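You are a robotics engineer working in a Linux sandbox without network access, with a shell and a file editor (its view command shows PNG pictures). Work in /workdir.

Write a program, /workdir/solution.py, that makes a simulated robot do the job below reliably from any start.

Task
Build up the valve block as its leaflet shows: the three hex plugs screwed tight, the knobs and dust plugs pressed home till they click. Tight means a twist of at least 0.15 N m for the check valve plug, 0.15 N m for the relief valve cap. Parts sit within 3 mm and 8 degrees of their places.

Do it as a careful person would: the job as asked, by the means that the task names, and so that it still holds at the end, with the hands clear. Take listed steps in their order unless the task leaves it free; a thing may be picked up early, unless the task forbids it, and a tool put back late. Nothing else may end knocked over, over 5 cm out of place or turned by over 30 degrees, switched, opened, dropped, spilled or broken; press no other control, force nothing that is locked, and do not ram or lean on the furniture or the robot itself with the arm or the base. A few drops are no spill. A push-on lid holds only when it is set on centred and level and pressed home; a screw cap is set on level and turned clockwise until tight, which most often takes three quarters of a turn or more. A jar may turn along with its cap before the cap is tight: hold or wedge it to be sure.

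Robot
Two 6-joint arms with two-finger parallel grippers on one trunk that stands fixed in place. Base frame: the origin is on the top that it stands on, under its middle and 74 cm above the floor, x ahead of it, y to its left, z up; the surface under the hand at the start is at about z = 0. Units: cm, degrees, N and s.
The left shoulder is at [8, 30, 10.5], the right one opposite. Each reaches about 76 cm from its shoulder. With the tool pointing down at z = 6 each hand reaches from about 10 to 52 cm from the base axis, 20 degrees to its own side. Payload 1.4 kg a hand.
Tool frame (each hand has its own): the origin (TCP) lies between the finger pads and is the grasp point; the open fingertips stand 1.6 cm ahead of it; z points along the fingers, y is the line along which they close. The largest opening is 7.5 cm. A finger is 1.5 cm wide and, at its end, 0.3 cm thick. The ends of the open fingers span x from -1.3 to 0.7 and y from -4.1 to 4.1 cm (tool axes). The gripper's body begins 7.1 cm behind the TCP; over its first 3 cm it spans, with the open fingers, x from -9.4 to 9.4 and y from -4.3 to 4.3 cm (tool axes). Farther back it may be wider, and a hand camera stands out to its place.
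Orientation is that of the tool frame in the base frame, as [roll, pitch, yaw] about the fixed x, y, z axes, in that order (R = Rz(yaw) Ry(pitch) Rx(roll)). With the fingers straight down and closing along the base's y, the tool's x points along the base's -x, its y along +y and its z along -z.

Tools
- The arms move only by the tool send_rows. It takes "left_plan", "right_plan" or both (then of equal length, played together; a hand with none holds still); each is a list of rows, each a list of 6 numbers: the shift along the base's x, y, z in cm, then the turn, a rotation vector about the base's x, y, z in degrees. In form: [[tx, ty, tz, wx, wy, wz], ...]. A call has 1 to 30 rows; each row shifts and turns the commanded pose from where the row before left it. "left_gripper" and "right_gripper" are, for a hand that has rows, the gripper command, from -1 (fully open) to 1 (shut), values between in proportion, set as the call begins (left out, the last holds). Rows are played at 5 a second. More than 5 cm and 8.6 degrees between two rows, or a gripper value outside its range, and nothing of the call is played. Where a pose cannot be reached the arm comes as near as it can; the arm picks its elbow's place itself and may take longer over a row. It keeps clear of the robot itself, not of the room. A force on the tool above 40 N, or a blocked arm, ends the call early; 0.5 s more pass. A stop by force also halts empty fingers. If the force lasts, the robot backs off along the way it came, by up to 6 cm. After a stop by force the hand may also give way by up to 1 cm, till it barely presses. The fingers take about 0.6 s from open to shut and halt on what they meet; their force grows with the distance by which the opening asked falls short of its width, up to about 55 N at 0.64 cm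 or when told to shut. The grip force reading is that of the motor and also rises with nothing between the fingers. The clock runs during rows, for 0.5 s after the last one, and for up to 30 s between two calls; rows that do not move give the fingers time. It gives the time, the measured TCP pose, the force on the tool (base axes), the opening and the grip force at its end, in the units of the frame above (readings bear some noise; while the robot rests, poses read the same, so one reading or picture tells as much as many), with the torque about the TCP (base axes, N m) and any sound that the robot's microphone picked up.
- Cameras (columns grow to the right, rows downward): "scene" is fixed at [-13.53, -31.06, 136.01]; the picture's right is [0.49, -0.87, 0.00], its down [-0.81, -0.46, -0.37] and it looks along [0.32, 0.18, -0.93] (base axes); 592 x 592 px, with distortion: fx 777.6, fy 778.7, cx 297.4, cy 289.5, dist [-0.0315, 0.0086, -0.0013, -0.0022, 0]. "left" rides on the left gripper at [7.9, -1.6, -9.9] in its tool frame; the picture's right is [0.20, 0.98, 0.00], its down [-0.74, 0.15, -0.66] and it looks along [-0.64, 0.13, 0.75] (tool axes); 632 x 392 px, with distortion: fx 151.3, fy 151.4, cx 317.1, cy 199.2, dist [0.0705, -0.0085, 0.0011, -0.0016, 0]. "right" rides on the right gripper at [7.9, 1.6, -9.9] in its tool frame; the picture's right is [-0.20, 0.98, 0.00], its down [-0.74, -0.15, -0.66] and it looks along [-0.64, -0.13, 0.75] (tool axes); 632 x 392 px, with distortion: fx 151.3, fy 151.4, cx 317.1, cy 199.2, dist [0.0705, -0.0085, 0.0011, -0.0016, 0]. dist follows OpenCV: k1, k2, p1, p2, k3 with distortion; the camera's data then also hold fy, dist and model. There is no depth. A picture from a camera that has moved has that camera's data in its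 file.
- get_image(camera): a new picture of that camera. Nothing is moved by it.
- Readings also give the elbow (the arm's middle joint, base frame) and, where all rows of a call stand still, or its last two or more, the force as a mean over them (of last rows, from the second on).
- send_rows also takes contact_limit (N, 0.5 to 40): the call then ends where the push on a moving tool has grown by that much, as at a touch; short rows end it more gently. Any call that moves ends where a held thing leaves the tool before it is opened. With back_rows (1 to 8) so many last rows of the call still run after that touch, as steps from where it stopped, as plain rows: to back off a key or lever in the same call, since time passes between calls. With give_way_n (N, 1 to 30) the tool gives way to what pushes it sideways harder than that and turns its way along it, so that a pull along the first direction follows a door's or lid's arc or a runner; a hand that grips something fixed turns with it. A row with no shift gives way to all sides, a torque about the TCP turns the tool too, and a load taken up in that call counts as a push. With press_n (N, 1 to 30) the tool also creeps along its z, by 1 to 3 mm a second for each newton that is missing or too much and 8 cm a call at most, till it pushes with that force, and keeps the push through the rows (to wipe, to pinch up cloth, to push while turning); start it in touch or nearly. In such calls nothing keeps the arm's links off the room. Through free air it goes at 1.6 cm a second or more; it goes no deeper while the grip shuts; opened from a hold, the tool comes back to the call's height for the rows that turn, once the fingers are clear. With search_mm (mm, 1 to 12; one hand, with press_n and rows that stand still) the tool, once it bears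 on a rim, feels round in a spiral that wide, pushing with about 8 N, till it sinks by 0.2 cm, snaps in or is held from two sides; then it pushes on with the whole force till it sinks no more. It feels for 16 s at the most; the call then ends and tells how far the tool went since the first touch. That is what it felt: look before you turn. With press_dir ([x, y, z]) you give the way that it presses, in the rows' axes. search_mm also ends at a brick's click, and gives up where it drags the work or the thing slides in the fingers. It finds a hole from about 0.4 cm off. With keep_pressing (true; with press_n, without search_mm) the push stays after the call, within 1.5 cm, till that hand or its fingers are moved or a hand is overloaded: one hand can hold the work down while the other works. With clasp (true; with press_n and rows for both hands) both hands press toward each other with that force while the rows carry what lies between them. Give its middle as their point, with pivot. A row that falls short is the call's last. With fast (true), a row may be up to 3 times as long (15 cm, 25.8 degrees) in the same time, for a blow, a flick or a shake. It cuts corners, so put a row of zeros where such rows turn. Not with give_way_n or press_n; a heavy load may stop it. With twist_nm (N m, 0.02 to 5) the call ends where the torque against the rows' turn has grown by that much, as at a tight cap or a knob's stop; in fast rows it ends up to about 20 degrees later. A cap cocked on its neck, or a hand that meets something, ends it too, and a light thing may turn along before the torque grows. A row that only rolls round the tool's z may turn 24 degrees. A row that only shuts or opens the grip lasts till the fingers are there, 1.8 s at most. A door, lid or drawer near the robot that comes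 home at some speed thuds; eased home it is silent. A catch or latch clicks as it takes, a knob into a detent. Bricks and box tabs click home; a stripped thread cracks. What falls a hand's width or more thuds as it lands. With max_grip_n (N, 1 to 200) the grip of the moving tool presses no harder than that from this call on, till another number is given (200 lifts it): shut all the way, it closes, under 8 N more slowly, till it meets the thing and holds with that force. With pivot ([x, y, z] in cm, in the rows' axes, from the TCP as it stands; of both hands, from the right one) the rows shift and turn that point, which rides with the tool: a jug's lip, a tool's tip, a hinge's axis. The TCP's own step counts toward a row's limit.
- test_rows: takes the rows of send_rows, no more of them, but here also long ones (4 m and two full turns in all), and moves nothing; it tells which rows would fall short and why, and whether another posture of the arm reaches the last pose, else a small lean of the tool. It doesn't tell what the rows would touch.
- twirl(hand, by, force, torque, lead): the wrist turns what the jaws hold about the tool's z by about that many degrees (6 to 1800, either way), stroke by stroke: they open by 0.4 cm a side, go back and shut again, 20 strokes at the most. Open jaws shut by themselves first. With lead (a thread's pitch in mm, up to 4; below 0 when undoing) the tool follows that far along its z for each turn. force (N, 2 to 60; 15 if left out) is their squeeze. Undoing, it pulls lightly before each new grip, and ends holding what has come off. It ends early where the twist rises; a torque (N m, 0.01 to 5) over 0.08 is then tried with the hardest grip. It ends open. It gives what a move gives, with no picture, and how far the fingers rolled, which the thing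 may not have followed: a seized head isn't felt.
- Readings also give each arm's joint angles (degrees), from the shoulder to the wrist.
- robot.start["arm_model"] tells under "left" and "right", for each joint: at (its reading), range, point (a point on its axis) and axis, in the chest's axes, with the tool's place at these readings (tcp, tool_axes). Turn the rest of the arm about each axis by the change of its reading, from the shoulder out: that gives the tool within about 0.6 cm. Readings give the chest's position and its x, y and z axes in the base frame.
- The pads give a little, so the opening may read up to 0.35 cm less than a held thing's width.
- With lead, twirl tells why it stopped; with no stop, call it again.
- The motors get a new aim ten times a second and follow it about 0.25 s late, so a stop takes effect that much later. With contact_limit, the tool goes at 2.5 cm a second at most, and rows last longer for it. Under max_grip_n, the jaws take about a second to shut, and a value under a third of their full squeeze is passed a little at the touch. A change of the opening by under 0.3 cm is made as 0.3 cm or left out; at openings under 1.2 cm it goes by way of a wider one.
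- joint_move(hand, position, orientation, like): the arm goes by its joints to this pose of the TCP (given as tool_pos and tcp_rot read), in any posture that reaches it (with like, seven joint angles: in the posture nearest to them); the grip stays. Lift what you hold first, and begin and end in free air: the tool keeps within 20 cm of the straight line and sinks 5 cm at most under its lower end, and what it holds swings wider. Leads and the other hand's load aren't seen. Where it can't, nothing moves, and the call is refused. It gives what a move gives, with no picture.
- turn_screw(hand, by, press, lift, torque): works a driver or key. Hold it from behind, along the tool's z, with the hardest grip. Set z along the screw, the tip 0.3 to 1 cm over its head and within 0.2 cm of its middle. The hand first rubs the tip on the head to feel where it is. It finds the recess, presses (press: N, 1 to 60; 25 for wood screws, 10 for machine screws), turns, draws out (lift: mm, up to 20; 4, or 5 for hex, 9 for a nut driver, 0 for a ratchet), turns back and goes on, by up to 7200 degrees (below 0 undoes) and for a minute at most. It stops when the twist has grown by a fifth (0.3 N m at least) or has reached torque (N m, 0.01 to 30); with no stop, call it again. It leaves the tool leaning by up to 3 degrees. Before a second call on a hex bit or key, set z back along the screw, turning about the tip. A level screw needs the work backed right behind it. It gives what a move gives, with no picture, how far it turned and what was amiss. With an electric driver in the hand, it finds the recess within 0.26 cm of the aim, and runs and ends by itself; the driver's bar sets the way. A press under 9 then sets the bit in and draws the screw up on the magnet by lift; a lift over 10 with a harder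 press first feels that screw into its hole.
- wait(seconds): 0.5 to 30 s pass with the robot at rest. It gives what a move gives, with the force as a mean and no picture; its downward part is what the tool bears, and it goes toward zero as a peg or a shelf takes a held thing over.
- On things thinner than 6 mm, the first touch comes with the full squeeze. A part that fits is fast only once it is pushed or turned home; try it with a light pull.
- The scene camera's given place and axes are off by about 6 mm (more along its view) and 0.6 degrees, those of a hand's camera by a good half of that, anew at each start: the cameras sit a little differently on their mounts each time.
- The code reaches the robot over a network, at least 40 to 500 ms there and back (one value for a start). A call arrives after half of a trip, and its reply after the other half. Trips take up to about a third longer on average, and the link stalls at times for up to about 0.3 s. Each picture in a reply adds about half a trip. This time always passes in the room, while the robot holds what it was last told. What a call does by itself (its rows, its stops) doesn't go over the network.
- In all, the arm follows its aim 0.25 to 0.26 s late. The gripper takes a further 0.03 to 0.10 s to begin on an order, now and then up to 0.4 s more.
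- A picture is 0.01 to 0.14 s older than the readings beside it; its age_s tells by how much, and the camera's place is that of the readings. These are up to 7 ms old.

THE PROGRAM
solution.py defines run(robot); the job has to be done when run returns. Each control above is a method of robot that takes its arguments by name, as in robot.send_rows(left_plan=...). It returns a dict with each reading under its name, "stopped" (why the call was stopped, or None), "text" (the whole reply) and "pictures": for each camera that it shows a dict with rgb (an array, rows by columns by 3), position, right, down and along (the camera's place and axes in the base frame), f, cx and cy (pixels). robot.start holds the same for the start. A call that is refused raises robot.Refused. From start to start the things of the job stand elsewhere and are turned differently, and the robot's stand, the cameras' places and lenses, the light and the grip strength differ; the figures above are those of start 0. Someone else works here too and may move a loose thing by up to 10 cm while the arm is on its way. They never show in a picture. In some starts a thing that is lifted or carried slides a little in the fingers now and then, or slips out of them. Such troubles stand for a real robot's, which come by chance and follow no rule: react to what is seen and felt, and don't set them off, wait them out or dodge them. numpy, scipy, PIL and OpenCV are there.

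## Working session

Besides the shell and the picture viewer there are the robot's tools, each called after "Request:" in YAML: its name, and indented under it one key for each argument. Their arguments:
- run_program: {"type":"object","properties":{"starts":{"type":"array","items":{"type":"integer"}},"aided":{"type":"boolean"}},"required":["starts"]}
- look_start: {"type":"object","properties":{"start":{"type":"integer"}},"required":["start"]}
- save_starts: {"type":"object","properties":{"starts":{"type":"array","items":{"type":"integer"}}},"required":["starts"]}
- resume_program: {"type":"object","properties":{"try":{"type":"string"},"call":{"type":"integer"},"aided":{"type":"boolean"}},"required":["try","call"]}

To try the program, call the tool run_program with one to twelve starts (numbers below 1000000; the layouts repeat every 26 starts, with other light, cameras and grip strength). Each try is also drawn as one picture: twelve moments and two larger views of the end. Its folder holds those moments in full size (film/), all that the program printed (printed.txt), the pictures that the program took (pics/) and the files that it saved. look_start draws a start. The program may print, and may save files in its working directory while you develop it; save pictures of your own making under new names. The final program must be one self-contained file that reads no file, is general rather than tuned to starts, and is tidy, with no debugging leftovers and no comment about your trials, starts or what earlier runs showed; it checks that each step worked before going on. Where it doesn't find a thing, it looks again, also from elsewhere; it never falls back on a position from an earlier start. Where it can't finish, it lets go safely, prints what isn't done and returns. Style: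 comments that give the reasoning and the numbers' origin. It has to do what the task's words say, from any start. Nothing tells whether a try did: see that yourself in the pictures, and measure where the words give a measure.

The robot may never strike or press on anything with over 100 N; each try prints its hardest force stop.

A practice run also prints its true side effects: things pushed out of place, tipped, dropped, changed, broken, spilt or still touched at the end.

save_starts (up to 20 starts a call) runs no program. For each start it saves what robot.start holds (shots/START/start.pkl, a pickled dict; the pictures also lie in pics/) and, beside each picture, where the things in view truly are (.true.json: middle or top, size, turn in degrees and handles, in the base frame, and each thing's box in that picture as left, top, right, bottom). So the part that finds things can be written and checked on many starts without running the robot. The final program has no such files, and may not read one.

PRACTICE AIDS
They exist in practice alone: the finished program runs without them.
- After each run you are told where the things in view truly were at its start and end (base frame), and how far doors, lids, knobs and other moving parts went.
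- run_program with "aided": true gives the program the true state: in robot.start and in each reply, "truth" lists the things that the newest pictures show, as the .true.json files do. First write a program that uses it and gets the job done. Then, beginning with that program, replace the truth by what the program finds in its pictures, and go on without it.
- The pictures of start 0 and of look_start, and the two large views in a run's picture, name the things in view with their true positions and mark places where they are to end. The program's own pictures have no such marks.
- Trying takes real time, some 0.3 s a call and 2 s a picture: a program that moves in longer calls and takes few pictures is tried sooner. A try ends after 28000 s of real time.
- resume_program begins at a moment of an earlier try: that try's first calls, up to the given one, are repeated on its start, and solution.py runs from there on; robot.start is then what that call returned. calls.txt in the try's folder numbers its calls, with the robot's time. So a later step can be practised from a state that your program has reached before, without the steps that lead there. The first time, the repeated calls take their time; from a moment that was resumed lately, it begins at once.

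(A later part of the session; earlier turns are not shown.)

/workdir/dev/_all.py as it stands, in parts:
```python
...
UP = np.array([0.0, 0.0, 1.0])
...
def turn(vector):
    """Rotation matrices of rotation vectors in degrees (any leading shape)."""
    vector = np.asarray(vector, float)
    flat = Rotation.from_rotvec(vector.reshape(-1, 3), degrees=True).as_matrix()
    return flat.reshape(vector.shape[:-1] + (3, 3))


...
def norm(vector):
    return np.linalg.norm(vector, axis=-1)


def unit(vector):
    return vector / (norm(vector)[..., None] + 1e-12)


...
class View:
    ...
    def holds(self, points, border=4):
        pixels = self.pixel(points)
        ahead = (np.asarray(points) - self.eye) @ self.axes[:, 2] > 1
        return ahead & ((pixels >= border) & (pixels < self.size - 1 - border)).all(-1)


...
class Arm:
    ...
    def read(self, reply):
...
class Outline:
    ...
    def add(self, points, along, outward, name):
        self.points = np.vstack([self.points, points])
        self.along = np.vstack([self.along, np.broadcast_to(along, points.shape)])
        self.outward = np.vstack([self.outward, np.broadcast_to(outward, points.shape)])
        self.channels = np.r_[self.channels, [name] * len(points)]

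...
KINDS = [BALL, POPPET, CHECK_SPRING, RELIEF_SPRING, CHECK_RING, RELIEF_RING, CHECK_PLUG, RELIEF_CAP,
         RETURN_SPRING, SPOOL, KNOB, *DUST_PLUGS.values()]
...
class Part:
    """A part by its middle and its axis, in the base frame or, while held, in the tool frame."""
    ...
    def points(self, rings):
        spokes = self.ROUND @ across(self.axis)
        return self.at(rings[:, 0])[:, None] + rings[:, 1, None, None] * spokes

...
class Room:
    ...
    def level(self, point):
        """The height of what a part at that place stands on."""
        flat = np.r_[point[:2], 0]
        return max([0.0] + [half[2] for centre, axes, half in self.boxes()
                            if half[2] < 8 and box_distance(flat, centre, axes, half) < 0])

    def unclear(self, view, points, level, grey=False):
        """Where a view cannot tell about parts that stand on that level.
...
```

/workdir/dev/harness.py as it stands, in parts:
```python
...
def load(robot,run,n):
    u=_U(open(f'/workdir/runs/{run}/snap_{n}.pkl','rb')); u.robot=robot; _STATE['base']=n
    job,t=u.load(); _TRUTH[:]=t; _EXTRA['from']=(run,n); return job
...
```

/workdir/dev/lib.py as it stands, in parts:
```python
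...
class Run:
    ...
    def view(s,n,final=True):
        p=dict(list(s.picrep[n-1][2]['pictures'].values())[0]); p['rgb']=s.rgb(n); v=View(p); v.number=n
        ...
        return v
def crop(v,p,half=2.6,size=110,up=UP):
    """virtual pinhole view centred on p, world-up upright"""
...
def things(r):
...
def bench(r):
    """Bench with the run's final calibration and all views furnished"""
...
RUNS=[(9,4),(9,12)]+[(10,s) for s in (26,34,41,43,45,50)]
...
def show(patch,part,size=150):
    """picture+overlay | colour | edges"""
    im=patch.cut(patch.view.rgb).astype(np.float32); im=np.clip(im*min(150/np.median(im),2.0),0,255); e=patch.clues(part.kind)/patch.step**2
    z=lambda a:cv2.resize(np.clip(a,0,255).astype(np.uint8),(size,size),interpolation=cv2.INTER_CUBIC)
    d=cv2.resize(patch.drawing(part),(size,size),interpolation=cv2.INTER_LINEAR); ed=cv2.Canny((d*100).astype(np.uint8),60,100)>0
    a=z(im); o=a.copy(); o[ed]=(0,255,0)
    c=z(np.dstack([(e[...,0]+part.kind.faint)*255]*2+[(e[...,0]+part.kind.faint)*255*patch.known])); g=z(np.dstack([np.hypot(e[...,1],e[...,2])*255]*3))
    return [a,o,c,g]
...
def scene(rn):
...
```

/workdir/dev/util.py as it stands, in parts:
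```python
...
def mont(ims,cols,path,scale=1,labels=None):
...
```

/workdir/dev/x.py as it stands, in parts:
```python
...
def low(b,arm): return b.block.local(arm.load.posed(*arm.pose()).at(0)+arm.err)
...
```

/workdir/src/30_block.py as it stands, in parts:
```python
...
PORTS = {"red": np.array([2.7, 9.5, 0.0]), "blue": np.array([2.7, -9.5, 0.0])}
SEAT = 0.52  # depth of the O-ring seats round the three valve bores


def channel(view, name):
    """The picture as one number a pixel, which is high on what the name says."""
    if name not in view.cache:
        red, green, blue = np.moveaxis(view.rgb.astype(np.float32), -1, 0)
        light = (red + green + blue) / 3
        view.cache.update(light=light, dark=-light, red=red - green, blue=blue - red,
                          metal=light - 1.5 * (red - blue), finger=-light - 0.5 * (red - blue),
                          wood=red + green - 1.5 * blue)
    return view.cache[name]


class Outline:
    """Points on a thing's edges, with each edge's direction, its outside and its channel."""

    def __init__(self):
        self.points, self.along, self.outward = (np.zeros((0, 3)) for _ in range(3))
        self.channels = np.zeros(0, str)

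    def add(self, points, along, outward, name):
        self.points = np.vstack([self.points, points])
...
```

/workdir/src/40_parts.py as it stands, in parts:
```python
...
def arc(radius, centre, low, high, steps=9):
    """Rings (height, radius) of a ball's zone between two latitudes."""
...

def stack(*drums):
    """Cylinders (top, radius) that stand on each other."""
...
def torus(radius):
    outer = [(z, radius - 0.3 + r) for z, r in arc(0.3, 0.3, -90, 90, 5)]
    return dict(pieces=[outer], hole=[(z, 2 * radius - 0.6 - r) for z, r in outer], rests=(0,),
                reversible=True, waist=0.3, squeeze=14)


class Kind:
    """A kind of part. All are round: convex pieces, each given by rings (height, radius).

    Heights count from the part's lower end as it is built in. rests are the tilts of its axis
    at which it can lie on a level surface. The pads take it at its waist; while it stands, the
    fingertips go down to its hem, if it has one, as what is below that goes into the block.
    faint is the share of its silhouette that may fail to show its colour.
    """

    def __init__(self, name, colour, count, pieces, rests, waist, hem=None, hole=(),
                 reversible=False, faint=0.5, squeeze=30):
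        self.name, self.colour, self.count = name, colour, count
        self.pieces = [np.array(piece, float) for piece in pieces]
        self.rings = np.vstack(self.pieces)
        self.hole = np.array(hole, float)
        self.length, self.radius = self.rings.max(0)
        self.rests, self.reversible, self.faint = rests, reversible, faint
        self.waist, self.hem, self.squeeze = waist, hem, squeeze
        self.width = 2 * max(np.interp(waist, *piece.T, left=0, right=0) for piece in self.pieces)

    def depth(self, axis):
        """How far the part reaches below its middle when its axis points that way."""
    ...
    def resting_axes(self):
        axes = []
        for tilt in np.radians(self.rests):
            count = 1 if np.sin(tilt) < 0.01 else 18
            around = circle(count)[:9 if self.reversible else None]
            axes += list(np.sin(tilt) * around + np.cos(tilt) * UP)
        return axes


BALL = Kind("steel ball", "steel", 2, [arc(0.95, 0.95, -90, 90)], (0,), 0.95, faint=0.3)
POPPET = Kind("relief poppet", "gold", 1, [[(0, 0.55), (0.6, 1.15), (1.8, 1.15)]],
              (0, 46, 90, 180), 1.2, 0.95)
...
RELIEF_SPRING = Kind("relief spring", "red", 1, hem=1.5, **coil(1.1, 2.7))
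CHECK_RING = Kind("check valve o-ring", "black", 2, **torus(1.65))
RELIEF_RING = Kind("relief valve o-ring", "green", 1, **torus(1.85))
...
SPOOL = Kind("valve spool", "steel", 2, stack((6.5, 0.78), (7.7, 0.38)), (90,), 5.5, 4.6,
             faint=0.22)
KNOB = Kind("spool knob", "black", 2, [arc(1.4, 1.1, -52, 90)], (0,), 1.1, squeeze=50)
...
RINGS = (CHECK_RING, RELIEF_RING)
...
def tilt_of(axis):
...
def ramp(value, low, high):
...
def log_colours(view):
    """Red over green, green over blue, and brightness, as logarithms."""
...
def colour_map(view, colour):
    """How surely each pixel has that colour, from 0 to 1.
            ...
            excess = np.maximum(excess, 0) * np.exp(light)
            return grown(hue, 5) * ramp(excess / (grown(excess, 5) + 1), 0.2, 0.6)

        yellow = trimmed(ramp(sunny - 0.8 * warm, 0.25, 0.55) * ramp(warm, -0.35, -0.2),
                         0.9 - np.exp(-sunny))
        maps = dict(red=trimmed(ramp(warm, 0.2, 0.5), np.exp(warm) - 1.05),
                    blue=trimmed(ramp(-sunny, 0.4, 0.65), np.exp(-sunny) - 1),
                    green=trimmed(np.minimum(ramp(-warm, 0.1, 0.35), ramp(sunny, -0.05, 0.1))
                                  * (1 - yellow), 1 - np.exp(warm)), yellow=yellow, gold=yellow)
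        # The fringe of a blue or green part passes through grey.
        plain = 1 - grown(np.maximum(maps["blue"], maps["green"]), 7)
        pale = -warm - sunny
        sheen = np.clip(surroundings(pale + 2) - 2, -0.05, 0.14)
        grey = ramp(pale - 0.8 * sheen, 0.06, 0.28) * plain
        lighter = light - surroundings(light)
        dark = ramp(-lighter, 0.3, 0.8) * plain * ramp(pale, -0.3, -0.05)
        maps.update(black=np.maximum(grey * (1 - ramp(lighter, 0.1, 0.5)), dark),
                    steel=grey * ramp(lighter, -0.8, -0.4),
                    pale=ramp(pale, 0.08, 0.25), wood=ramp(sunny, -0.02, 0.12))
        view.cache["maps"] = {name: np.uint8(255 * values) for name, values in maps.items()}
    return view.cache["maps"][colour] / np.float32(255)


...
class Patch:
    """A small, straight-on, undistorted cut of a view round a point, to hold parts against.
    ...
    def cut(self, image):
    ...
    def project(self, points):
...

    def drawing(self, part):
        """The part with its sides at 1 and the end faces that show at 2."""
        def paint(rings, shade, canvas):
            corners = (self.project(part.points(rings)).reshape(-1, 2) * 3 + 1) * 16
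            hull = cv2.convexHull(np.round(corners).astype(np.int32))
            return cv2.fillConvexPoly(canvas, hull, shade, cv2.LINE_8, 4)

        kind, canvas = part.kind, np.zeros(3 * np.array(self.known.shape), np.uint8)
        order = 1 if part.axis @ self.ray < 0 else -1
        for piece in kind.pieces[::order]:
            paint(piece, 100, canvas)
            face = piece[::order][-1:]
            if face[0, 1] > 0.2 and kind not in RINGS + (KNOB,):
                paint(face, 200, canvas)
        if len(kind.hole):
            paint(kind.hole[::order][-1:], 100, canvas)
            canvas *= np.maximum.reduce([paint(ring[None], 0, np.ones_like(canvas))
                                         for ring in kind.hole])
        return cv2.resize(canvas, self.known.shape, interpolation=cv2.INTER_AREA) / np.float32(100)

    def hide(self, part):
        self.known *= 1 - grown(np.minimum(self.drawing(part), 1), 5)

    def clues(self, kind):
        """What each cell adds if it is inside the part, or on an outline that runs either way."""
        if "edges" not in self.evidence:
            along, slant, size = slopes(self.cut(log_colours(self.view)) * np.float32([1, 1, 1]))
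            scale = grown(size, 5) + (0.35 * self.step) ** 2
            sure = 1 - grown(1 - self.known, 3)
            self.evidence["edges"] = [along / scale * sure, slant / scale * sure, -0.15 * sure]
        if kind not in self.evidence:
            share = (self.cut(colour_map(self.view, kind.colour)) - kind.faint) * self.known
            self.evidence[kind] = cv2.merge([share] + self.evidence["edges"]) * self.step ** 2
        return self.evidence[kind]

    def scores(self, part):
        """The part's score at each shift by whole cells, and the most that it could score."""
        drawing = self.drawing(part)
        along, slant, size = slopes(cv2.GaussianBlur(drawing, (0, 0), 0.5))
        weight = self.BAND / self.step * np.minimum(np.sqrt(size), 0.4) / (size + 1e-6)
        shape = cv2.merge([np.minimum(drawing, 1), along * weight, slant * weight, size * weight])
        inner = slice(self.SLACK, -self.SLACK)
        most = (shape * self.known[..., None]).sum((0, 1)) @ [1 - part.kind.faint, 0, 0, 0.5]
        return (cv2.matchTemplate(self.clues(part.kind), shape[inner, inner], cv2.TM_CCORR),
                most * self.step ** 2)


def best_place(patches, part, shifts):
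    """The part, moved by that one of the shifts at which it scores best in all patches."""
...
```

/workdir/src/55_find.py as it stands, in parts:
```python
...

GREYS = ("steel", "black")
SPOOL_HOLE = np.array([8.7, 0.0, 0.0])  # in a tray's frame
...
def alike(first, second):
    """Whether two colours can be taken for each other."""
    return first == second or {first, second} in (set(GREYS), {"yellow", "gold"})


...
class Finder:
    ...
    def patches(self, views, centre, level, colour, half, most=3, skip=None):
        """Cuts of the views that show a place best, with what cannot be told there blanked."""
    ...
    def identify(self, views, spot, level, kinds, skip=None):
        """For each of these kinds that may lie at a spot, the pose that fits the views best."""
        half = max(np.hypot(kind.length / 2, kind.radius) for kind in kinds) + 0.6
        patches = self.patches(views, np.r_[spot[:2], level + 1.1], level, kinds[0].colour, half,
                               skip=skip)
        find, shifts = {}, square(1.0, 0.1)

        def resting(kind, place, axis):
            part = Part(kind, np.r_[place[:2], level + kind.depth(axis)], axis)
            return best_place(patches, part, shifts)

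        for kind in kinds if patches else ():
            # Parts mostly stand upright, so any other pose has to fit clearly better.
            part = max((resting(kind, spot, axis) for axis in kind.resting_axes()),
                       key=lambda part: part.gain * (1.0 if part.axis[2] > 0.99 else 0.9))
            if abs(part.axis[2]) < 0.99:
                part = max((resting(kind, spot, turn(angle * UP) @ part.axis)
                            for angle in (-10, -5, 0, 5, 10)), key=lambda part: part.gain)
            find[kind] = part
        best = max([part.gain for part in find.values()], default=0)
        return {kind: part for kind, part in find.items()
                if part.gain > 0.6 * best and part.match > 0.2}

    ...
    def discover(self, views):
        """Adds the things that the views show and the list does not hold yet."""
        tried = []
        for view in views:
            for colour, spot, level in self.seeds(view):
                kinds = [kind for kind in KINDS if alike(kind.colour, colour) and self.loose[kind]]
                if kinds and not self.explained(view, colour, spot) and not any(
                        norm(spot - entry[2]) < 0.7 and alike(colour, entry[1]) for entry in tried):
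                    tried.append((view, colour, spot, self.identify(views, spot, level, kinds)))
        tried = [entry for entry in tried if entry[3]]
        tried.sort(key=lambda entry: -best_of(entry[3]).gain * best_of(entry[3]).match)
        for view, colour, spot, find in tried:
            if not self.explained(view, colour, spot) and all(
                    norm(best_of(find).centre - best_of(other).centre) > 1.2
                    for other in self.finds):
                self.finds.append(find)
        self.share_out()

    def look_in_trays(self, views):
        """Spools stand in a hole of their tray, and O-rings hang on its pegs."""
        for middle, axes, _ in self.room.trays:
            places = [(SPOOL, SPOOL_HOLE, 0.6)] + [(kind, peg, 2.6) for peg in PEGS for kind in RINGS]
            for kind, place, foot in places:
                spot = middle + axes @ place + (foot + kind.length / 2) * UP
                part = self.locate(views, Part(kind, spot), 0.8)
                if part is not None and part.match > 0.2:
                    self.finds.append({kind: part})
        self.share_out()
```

View /workdir/v/a.png

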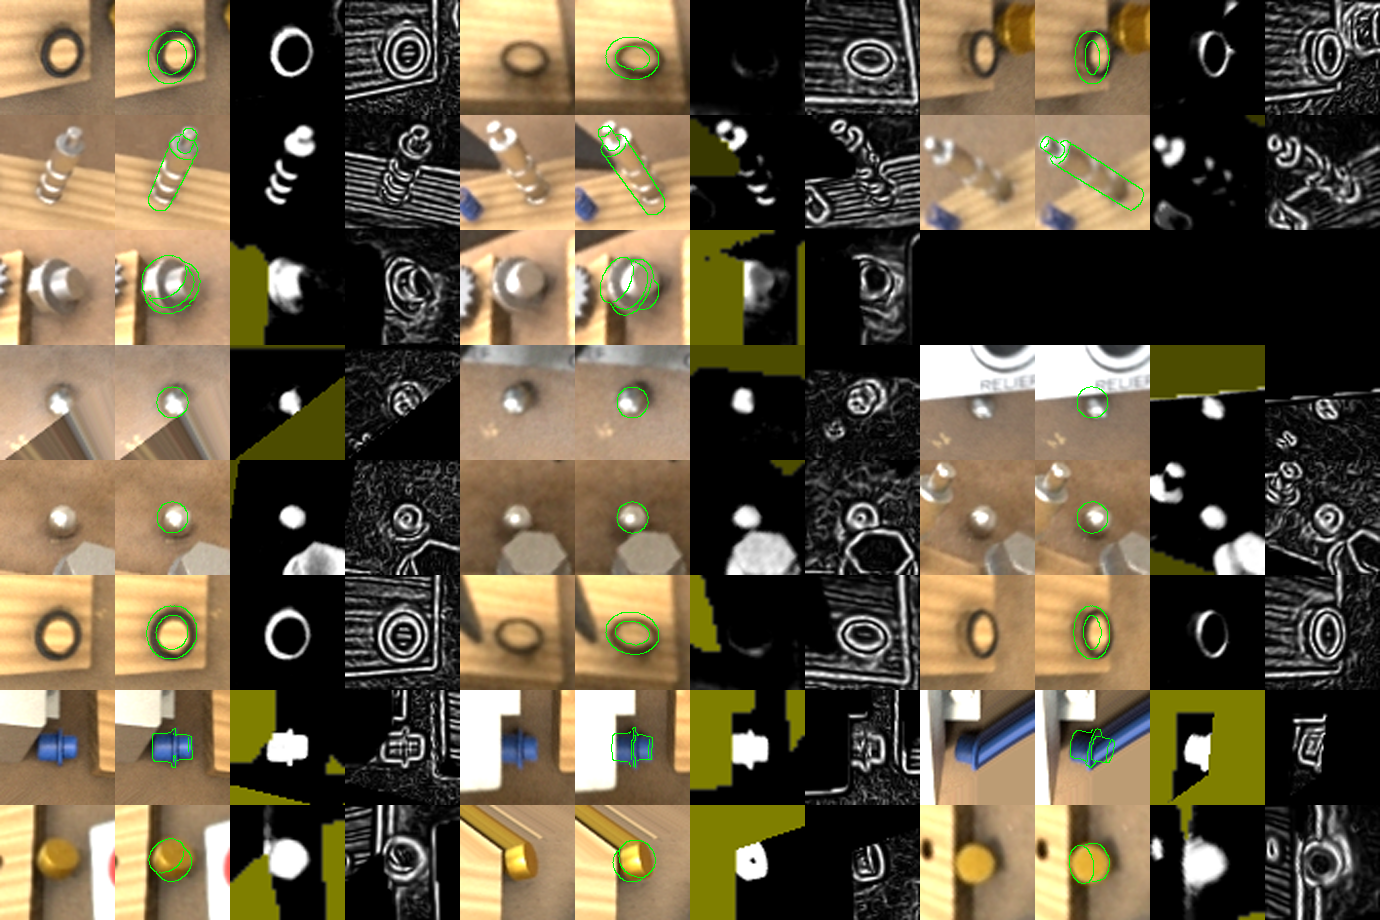

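```bash
cd /workdir/dev && cat > a.py <<'E'
from lib import *
ims=[];lab=[]; seen=set()
def over(v,p,half=2.3,size=230):
    c=p.centre; z=unit(c-v.eye); x=unit(np.cross(z,UP)); y=np.cross(z,x); im=crop(v,c,half,size); im=np.clip(im*min(130/np.median(im),2.2),0,255).astype(np.uint8)
    for rings in p.kind.pieces+([p.kind.hole] if len(p.kind.hole) else []):
        P=p.points(rings).reshape(-1,3)-v.eye; P=P*(norm(c-v.eye)/(P@z))[:,None]; px=(np.c_[P@x,P@y]/half+1)/2*(size-1)
        cv2.polylines(im,[cv2.convexHull(np.round(px*16).astype(np.int32))],True,(0,255,0),1,cv2.LINE_AA,4)
    return im
for rn in [(11,3),(11,0)]:
    r=Run(rn); b=bench(r); b.room.surveyed=True; V=b.views
    for t in things(r):
        if t['name'] not in seen: seen.add(t['name']); print(t['name'],t['size'],t['foot_top_z'])
        if not any(n in t['name'] for n in ('poppet','o-ring','dust','spool','cap')): continue
        c=np.array(t['centre']); k=[k for k in KINDS if k.name.endswith(t['name'])][0]
        W=sorted([v for v in V if v.holds(c,6) and norm(v.eye-c)<9 and not b.room.unclear(v,c[None],0)[0]],key=lambda v:norm(v.eye-c))
        for v in W[:1]: ims.append(over(v,Part(k,c),max(2.3,k.length/2+.4))); lab.append(t['name'])
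mont(ims,6,'../v/a.png',1,lab)
import glob,json
S={}
for f in glob.glob('../shots/*/pics/*.true.json'):
    d=json.load(open(f)); d=d if isinstance(d,list) else d.get('things',d)
    for t in d:
        if t.get('tilt',0)>3 and 'ball' not in t['name']: S[(int(f.split('/')[2]),t['name'])]=(t['tilt'],t['centre'],t['size'])
for k in sorted(S): print(k,S[k])
E
time python a.py
```

```text
steel ball [1.9, 1.9, 1.9] [1.8, 3.7]
check spring [1.8, 1.7, 2.0] [0.0, 2.0]
check valve o-ring [3.3, 3.3, 0.6] [2.6, 3.2]
return spring [1.4, 1.4, 2.2] [0.0, 2.2]
valve spool [1.6, 1.6, 7.7] [0.6, 8.3]
relief poppet [2.3, 2.3, 1.8] [1.8, 3.6]
relief spring [2.2, 2.1, 2.7] [0.0, 2.7]
relief valve o-ring [3.7, 3.7, 0.6] [2.6, 3.2]
check valve plug [3.6, 3.5, 2.7] [0.0, 2.7]
spool knob [2.8, 2.8, 2.5] [1.8, 4.3]
dust plug [2.4, 2.3, 2.3] [0.0, 2.3]
(1, 'relief spring') (90, [44.5, 40.7, 1.0], [2.2, 2.1, 2.7])
(4, 'spool knob') (52, [44.6, 5.0, 1.4], [2.8, 2.8, 2.5])
(5, 'spool knob') (180, [46.1, 6.9, 1.3], [2.8, 2.8, 2.5])
(8, 'relief spring') (90, [35.5, 3.8, 1.0], [2.2, 2.1, 2.7])
(9, 'relief spring') (90, [15.0, 18.2, 1.0], [2.2, 2.1, 2.7])
(9, 'return spring') (90, [32.7, 28.8, 0.7], [1.4, 1.4, 2.2])
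(10, 'check spring') (90, [44.2, -44.5, 0.9], [1.8, 1.7, 2.0])
(12, 'check valve plug') (109, [41.9, 28.1, 1.7], [3.6, 3.5, 2.7])
(12, 'spool knob') (180, [47.4, -47.1, 1.3], [2.8, 2.8, 2.5])
(15, 'relief poppet') (46, [33.6, 5.7, 1.0], [2.3, 2.3, 1.8])
(19, 'check valve plug') (15, [37.8, 36.3, 1.5], [3.6, 3.5, 2.7])
(22, 'spool knob') (180, [33.0, 28.9, 1.3], [2.8, 2.8, 2.5])
(24, 'relief poppet') (46, [32.6, 10.7, 1.0], [2.3, 2.3, 1.8])
(24, 'relief spring') (90, [43.3, 30.8, 1.0], [2.2, 2.1, 2.7])/workdir/dev/a.py:4: RuntimeWarning: divide by zero encountered in scalar divide
  c=p.centre; z=unit(c-v.eye); x=unit(np.cross(z,UP)); y=np.cross(z,x); im=crop(v,c,half,size); im=np.clip(im*min(130/np.median(im),2.2),0,255).astype(np.uint8)

real	0m2.362s
user	0m2.033s
sys	0m0.429s
```

View /workdir/v/a.png

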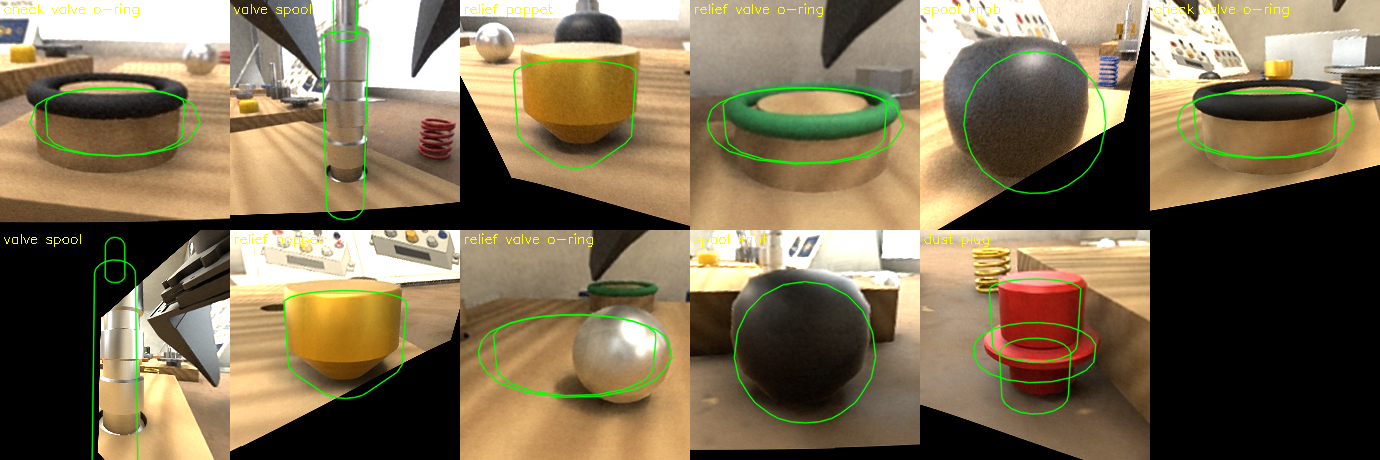

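```bash
cd /workdir && python - <<'E'
s=open('src/40_parts.py').read()
def rep(a,b):
    global s
    assert a in s,a
    s=s.replace(a,b)
rep('''    outer = [(z, radius - 0.3 + r) for z, r in arc(0.3, 0.3, -90, 90, 5)]
    return dict(pieces=[outer], hole=[(z, 2 * radius - 0.6 - r) for z, r in outer], rests=(0,),
                reversible=True, waist=0.3, squeeze=14)''','''    cord = arc(0.28, 0.28, -90, 90, 5)
    return dict(pieces=[[(z, radius - 0.3 + r) for z, r in cord]], rests=(0,), reversible=True,
                hole=[(z, radius - 0.3 - r) for z, r in cord], waist=0.28, faint=0.3, squeeze=14)''')
rep('''    faint is the share of its silhouette that may fail to show its colour.
''','''    faint is the share of its silhouette that may fail to show its colour. Polished steel
    mirrors the bench, and looks grey only in its gleam, where it faces up.
''')
rep("reversible=False, faint=0.5, squeeze=30):","reversible=False, faint=0.5, gleam=(), squeeze=30):")
rep("        self.hole = np.array(hole, float)\n","        self.hole, self.gleam = np.array(hole, float), [np.array(piece, float) for piece in gleam]\n")
rep('''(0,), 0.95, faint=0.3)''','''(0,), 0.95, faint=0.35,
            gleam=[arc(0.68, 1.2, -90, 90)])''')
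rep('''             faint=0.22)''','''             faint=0.3, gleam=stack((6.3, 0), (6.5, 0.78), (7.7, 0.38))[1:])''')
i=s.index('    def drawing(self'); j=s.index('    def hide(self')
s=s[:i]+'''    def drawing(self, part, pieces):
        """Pieces of a part, with their sides at 1 and the end faces that show at 2."""
        def paint(rings, shade, canvas):
            corners = (self.project(part.points(rings)).reshape(-1, 2) * 3 + 1) * 16
            hull = cv2.convexHull(np.round(corners).astype(np.int32))
            return cv2.fillConvexPoly(canvas, hull, shade, cv2.LINE_8, 4)

        kind, canvas = part.kind, np.zeros(3 * np.array(self.known.shape), np.uint8)
        order = 1 if part.axis @ self.ray < 0 else -1
        for piece in pieces[::order]:
            paint(piece, 100, canvas)
            if len(piece) < 5:  # the other pieces are rounded
                paint(piece[::order][-1:], 200, canvas)
        if len(kind.hole):
            paint(kind.hole[::order][-1:], 100, canvas)
            canvas *= np.maximum.reduce([paint(ring[None], 0, np.ones_like(canvas))
                                         for ring in kind.hole])
        return cv2.resize(canvas, self.known.shape, interpolation=cv2.INTER_AREA) / np.float32(100)

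'''+s[j:]
rep("self.drawing(part), 1), 5)","self.drawing(part, part.kind.pieces), 1), 5)")
rep('''        drawing = self.drawing(part)
''','''        kind = part.kind
        drawing = self.drawing(part, kind.pieces)
        coloured = self.drawing(part, kind.gleam) if kind.gleam else drawing
''')
rep("cv2.merge([np.minimum(drawing, 1), along","cv2.merge([np.minimum(coloured, 1), along")
rep("[1 - part.kind.faint, 0, 0, 0.5]","[1 - kind.faint, 0, 0, 0.5]")
rep("self.clues(part.kind)","self.clues(kind)")
rep(" * np.float32([1, 1, 1])","")
rep('''        maps.update(black=np.maximum(grey * (1 - ramp(lighter, 0.1, 0.5)), dark),
''','''        groove = cv2.morphologyEx(light, cv2.MORPH_BLACKHAT, np.ones((9, 9), np.uint8))
        maps.update(black=np.maximum(grey * (1 - ramp(lighter, 0.1, 0.5)), dark),
                    rubber=np.maximum(ramp(groove, 0.15, 0.5) * plain * ramp(pale, -0.3, -0.1), dark),
''')
rep('Kind("check valve o-ring", "black"','Kind("check valve o-ring", "rubber"')
open('src/40_parts.py','w').write(s)
s=open('src/55_find.py').read()
rep('GREYS = ("steel", "black")','GREYS = ("steel", "black", "rubber")')
rep('''    return first == second or {first, second} in (set(GREYS), {"yellow", "gold"})''','''    return first == second or any({first, second} <= set(group)
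                                  for group in (GREYS, ("yellow", "gold")))''')
i=s.index('        def resting(kind'); j=s.index('        best = max([part.gain for part in find')
s=s[:i]+'''        def ranked(kind, axes, patches):
            parts = [best_place(patches, Part(kind, np.r_[spot[:2], level + kind.depth(axis)], axis),
                                shifts) for axis in axes]
            # Parts mostly stand upright, so any other pose has to fit clearly better.
            return sorted(parts, key=lambda part: -part.gain * (1 if part.axis[2] > 0.99 else 0.93))

        for kind in kinds if patches else ():
            likely = ranked(kind, kind.resting_axes(), patches[:1])[:5]
            part = ranked(kind, [part.axis for part in likely] + [UP] * (0 in kind.rests), patches)[0]
            if abs(part.axis[2]) < 0.99:
                part = ranked(kind, turn(np.outer(range(-15, 16, 5), UP)) @ part.axis, patches)[0]
            find[kind] = part
'''+s[j:]
rep('''        tried = []
''','''        # Spools and O-rings leave their trays only by accident.
        wanted = [kind for kind in KINDS if self.loose[kind] > (kind in RINGS + (SPOOL,)) * sum(
            part.kind is kind for part in self.room.parts)]
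        tried = []
''')
rep("[kind for kind in KINDS if alike(kind.colour, colour) and self.loose[kind]]","[kind for kind in wanted if alike(kind.colour, colour)]")
rep("part is not None and part.match > 0.2:\n                    self.finds","part is not None and part.match > 0.15:\n                    self.finds")
open('src/55_find.py','w').write(s)
s=open('src/40_parts.py').read()
rep("count = 1 if np.sin(tilt) < 0.01 else 18","count = 1 if np.sin(tilt) < 0.01 else 12")
rep("[:9 if self.reversible","[:6 if self.reversible")
open('src/40_parts.py','w').write(s)
s=open('src/30_block.py').read()
i=s.index('    if name not in view.cache:'); j=s.index('class Outline')
s=s[:i]+'''    if name not in view.cache:
        view.cache[name] = view.rgb @ np.float32(CHANNELS[name])
    return view.cache[name]


'''+s[j:]
rep('''def channel(view''','''# Weights of red, green and blue. Metal and the fingers stand out from the brown bench by hue.
CHANNELS = dict(light=np.ones(3) / 3, dark=-np.ones(3) / 3, red=[1, -1, 0], blue=[-1, 0, 1],
                metal=[-7 / 6, 1 / 3, 11 / 6], finger=[-5 / 6, -1 / 3, 1 / 6], wood=[1, 1, -1.5])


def channel(view''')
rep("between\nXX","") if 0 else 0
s=s.replace("SEAT = 0.52  # depth of the O-ring seats round the three valve bores\n\n\n#","SEAT = 0.52  # depth of the O-ring seats round the three valve bores\n#")
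open('src/30_block.py','w').write(s)
E
sed -i 's/patch.drawing(part)/patch.drawing(part,part.kind.pieces)/' dev/lib.py
cd dev && export OMP_NUM_THREADS=1 OPENBLAS_NUM_THREADS=1 && time python p2.py
cat > a.py <<'E'
from lib import *
for rn in RUNS:
    r,b,V,F=scene(rn); o=[]
    for t in things(r):
        if t['name'] in('check spring','relief poppet'):
            c=np.array(t['centre']); w=[]
            for P in F.patches(V,c,b.room.level(c),'yellow',1.0):
                m=(P.cut(colour_map(P.view,'yellow'))*P.known>.8)&(norm(P.points-c)<1.1); L=P.cut(log_colours(P.view))[m]-[*P.view.arm.tint,0]
                if m.sum()>10: w.append('%.2f/%.2f'%tuple(np.median(L,0)[:2]))
            o.append((t['name'][-6:],*w))
    print(o)
E
python a.py
```

```text
(9, 4) time 1.9 28.9 19 20
  extra check valve plug 0 [ 41.08 -62.85   3.15] 5.7 0.5 3 
      check valve plug 0 | check valve plug 0 [ 0.12  0.16 -0.05] 4.8 0.5 3 
  BAD spool knob 0 | spool knob 52 [ 0.23 -0.04 -0.15] 2.4 0.46 3 
  extra valve spool 90 [21.42 50.58  0.78] 1.8 0.3 1 
      steel ball 0 | steel ball 0 [-0.09 -0.15 -0.05] 1.1 0.45 3 
      steel ball 0 | steel ball 0 [ 0.25 -0.09 -0.05] 1.0 0.44 3 
  MISSED valve spool [39.7, -4.0, 4.5]
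  MISSED valve spool [39.7, -56.4, 4.5]
(9, 12) time 1.8 11.6 20 21
      valve spool 0 | valve spool 0 [ 0.24 -0.   -0.05] 1.3 0.22 3 
      valve spool 0 | valve spool 0 [ 0.08 -0.04 -0.05] 1.7 0.33 3 
      check valve o-ring 0 | check valve o-ring 0 [ 0.16 -0.47 -0.02] 2.8 0.45 3 
  BAD spool knob 0 | spool knob 180 [-0.08  0.1  -0.05] 3.6 0.69 3 
      return spring 0 | return spring 0 [-0.02 -0.09  0.  ] 1.8 0.42 3 
      check valve plug 109 | check valve plug 109 [ 0.02 -0.22  0.11] 1.6 0.28 2 
      steel ball 0 | steel ball 0 [-0.   -0.13 -0.05] 1.0 0.41 3 
      steel ball 0 | steel ball 0 [ 0.25 -0.27 -0.05] 0.8 0.35 3 
(10, 26) time 1.4 11.0 20 22
      valve spool 0 | valve spool 0 [ 0.24 -0.08 -0.05] 1.5 0.3 3 
      valve spool 0 | valve spool 0 [-0.2  -0.14 -0.05] 1.6 0.27 3 
   unused [31.46 -9.1   1.25] pool knob/0:1.4,0.51
      check valve plug 109 | check valve plug 109 [-0.    0.05  0.11] 2.2 0.27 3 
      steel ball 0 | steel ball 0 [ 0.01 -0.07 -0.05] 1.0 0.42 3 
      steel ball 0 | steel ball 0 [ 0.21 -0.17 -0.05] 0.9 0.37 3 
      return spring 0 | return spring 0 [-0.01 -0.14  0.  ] 0.6 0.22 2 
(10, 34) time 1.4 12.9 20 22
      valve spool 0 | valve spool 0 [ 0.14  0.03 -0.05] 1.4 0.24 3 
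      valve spool 0 | valve spool 0 [-0.11 -0.08 -0.05] 1.2 0.21 3 
  extra blue dust plug 108 [ 21.81 -23.94   1.16] 2.5 0.6 3 rn spring/90:2.3,0.60
      steel ball 0 | steel ball 0 [ 0.25  0.24 -0.05] 1.1 0.49 3 
      steel ball 0 | steel ball 0 [-0.3   0.04 -0.05] 0.9 0.42 3 
(10, 41) time 1.9 15.1 20 21
      valve spool 0 | valve spool 0 [ 0.04 -0.04 -0.05] 1.8 0.31 3 
      valve spool 0 | valve spool 0 [ 0.09  0.05 -0.05] 1.4 0.23 3 
      red dust plug 0 | dust plug 0 [-0.29 -0.32 -0.05] 4.2 0.74 3 ef spring/0:3.2,0.43
      steel ball 0 | steel ball 0 [-0.1  -0.19 -0.05] 1.1 0.44 3 
      steel ball 0 | steel ball 0 [-0.08  0.01 -0.05] 0.9 0.39 3 
(10, 43) time 1.9 14.0 20 21
      valve spool 0 | valve spool 0 [ 0.35  0.02 -0.05] 2.4 0.43 3 
      valve spool 0 | valve spool 0 [-0.38  0.1  -0.05] 1.2 0.22 3 
  extra check valve plug 0 [ 21.65 -40.3    1.35] 6.3 0.56 3 
      check spring 0 | check spring 0 [ 0.42 -0.05  0.  ] 3.6 0.68 3 ef poppet/0:2.2,0.42
      steel ball 0 | steel ball 54 [-0.23 -0.01 -0.05] 0.5 0.41 3 
(10, 45) time 1.8 12.5 20 21
      valve spool 0 | valve spool 0 [ 0.32  0.11 -0.05] 1.7 0.31 3 
      valve spool 0 | valve spool 0 [ 0.04 -0.06 -0.05] 1.5 0.28 3 
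  BAD check valve plug 0 | check valve plug 15 [ 0.35  0.04 -0.15] 4.4 0.43 3 
  extra spool knob 0 [ 17.87 -25.52   1.25] 2.0 0.51 3 
      steel ball 0 | steel ball 0 [-0.08  0.08 -0.05] 1.1 0.45 3 
      steel ball 0 | steel ball 0 [ 0.08  0.02 -0.05] 1.1 0.44 3 
(10, 50) time 1.6 12.7 20 22
      valve spool 0 | valve spool 0 [ 0.11  0.06 -0.05] 2.4 0.42 3 
      valve spool 0 | valve spool 0 [-0.13 -0.1  -0.05] 1.3 0.24 3 
  BAD relief poppet 0 | relief poppet 46 [-0.15 -0.02 -0.1 ] 3.1 1.11 3 ck spring/90:2.9,1.19
      spool knob 0 | spool knob 0 [-0.23 -0.33 -0.05] 3.6 0.68 3 
      steel ball 0 | steel ball 0 [ 0.3  -0.3  -0.05] 1.2 0.55 3 
      steel ball 0 | steel ball 0 [-0.02  0.13 -0.05] 0.7 0.34 3 
[('spring', '0.02/0.94', '0.01/0.80', '0.01/0.80'), ('spring', '0.02/0.81', '0.04/0.94', '0.03/0.82'), ('poppet', '-0.04/0.61', '0.06/0.79', '0.02/0.72')]
[('spring', '-0.01/0.72', '-0.00/0.82', '0.01/0.69'), ('poppet', '0.05/0.77', '0.00/0.70', '0.09/0.79'), ('spring', '0.02/0.88', '0.03/0.66', '0.02/0.69')]
[('spring', '-0.04/0.72', '-0.03/0.61', '-0.01/0.61'), ('spring', '0.02/0.79', '0.02/0.80', '0.02/0.77'), ('poppet', '0.04/0.75', '-0.14/0.61', '0.16/0.80')]
[('spring', '-0.04/0.83', '-0.02/0.80', '-0.03/0.72'), ('spring', '0.03/0.78', '0.02/0.78', '0.02/0.76'), ('poppet', '0.00/0.75', '0.06/0.84', '0.20/1.12')]
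[('spring', '-0.02/0.71', '-0.01/0.65', '0.00/0.82'), ('spring', '0.02/0.87', '0.01/0.79', '0.03/0.78'), ('poppet', '0.10/0.83', '0.06/0.72', '-0.01/0.59')]
[('spring', '0.02/0.83', '0.02/0.76', '0.03/0.83'), ('spring', '0.01/0.77', '0.01/0.77', '0.03/0.82'), ('poppet', '0.02/0.73', '0.02/0.73', '-0.07/0.52')]
[('spring', '-0.01/0.81', '-0.01/0.89', '0.00/0.87'), ('spring', '0.02/0.85', '0.01/0.68', '0.01/0.89'), ('poppet', '0.07/0.80', '0.01/0.71', '0.06/0.81')]
[('spring', '0.01/0.81', '0.03/0.79', '0.01/0.80'), ('spring', '0.06/0.77', '0.01/0.78', '0.03/0.81'), ('poppet', '0.10/0.82', '0.10/0.84', '0.10/0.85')]
real	1m12.569s
user	2m14.646s
sys	0m0.601s
```

```bash
cd /workdir && sed -i 's/"gold", 1/"yellow", 1/; s/, gold=yellow//' src/40_parts.py && python - <<'E'
s=open('/workdir/src/55_find.py').read()
s=s.replace('''    return first == second or any({first, second} <= set(group)
                                  for group in (GREYS, ("yellow", "gold")))''','''    return first == second or {first, second} <= set(GREYS)''')
open('/workdir/src/55_find.py','w').write(s)
E
cut -c1-330 runs/024_start3/notes.txt | tail -12; cd dev; cat > a.py <<'E'
from lib import *
ims=[];lab=[]
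for rn,c in [((9,4),[44.6,5.0,1.4]),((9,12),[47.4,-47.1,1.3]),((9,4),[17.8,-70.2,1.3]),((10,34),[49.1,-44.3,1.3]),((10,45),[17.87,-25.52,1.25]),((10,43),[15.8,-24,1.3])]:
    r,b,V,F=scene(rn); c=np.array(c)
    W=sorted([v for v in V if v.holds(c,6) and not b.room.unclear(v,c[None],0)[0]],key=lambda v:norm(v.eye-c))
    for v in W[:3]:
        im=crop(v,c,2.2,150); ims.append(np.clip(im*(140/np.median(im)),0,255).astype(np.uint8)); lab.append(f"{rn[1]} {norm(v.eye-c):.0f} {tilt_of(unit(v.eye-c)):.0f}")
mont(ims,9,'../v/a.png',1,lab)
E
python a.py
```

```text
[77 p5 675s] stroke 4 [(0.11, -1.0, 2.66, 4), (0.15, -1.1, 2.66, 5), (0.11, -1.0, 2.66, 1), (0.09, -0.8, 2.66, 5), (0.09, -1.1, 2.66, 2), (0.1, -1.1, 2.66, 3)] -28.0 [5.3, 8.0] [ 0.06 -0.06 -0.1 ]
[93 p6 710s] stroke 5 [(0.11, -1.1, 2.66, 4), (0.11, -1.1, 2.66, 4), (0.16, -1.2, 2.66, 4), (0.12, -1.3, 2.66, 3), (0.08, -1.1, 2.66, 4), (0.26, -1.8, 2.66, 3)] 153.0 [5.2, 7.9] [ 0.05 -0.08 -0.09]
[103 p7 732s] stroke 6 [(0.05, -9.4, 2.73, 2), ('stopped in row 8 (right hand): the torque grew by the amount asked; the commanded pose is now the measured one', ['stopped in row 8 (right hand): the torque grew by the amount asked; the commanded pose is now the measured one'])] 134.0 [5.2, 7.9] [-0.08  0.01  0.11]
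[103 p7 732s] SNAP 404 stop
[105 p8 734s]   more 2 [-0.07, 0.06, 0.22] [ 0.02 -0.01 -2.18] 2.71 18.2 134.0 [5.2, 7.9] (None, [])
[107 p9 735s]   more 4 [-0.05, 0.01, 0.5] [-0.02  0.01 -3.88] 2.71 18.2 134.0 [5.2, 7.9] (None, [])
[109 p10 737s]   more 6 [-0.07, 0.04, 0.44] [-0.07  0.05 -3.97] 2.75 20.2 134.0 [5.2, 7.9] (None, [])
[111 p11 738s]   more 8 [-0.03, -0.03, 0.41] [ 0.04  0.03 -4.06] 2.77 21.5 134.0 [5.2, 7.9] (None, [])
[113 p12 740s]   more 10 [-0.05, -0.03, 0.47] [ 0.22 -0.02 -4.3 ] 2.79 24.0 134.0 [5.2, 7.9] (None, [])
[115 p13 742s]   more 12 [-0.07, 0.02, 0.44] [-0.06  0.12 -3.98] 2.84 22.8 134.0 [5.2, 7.9] (None, [])
[117 p14 744s]   more 14 [-0.04, -0.07, 0.43] [-0.04  0.13 -4.07] 2.86 24.3 134.0 [5.2, 7.9] (None, [])
[119 p15 745s]   more 16 [-0.06, -0.01, 0.37] [-0.07  0.17 -4.24] 2.88 22.9 134.0 [5.2, 7.9] (None, [])
```

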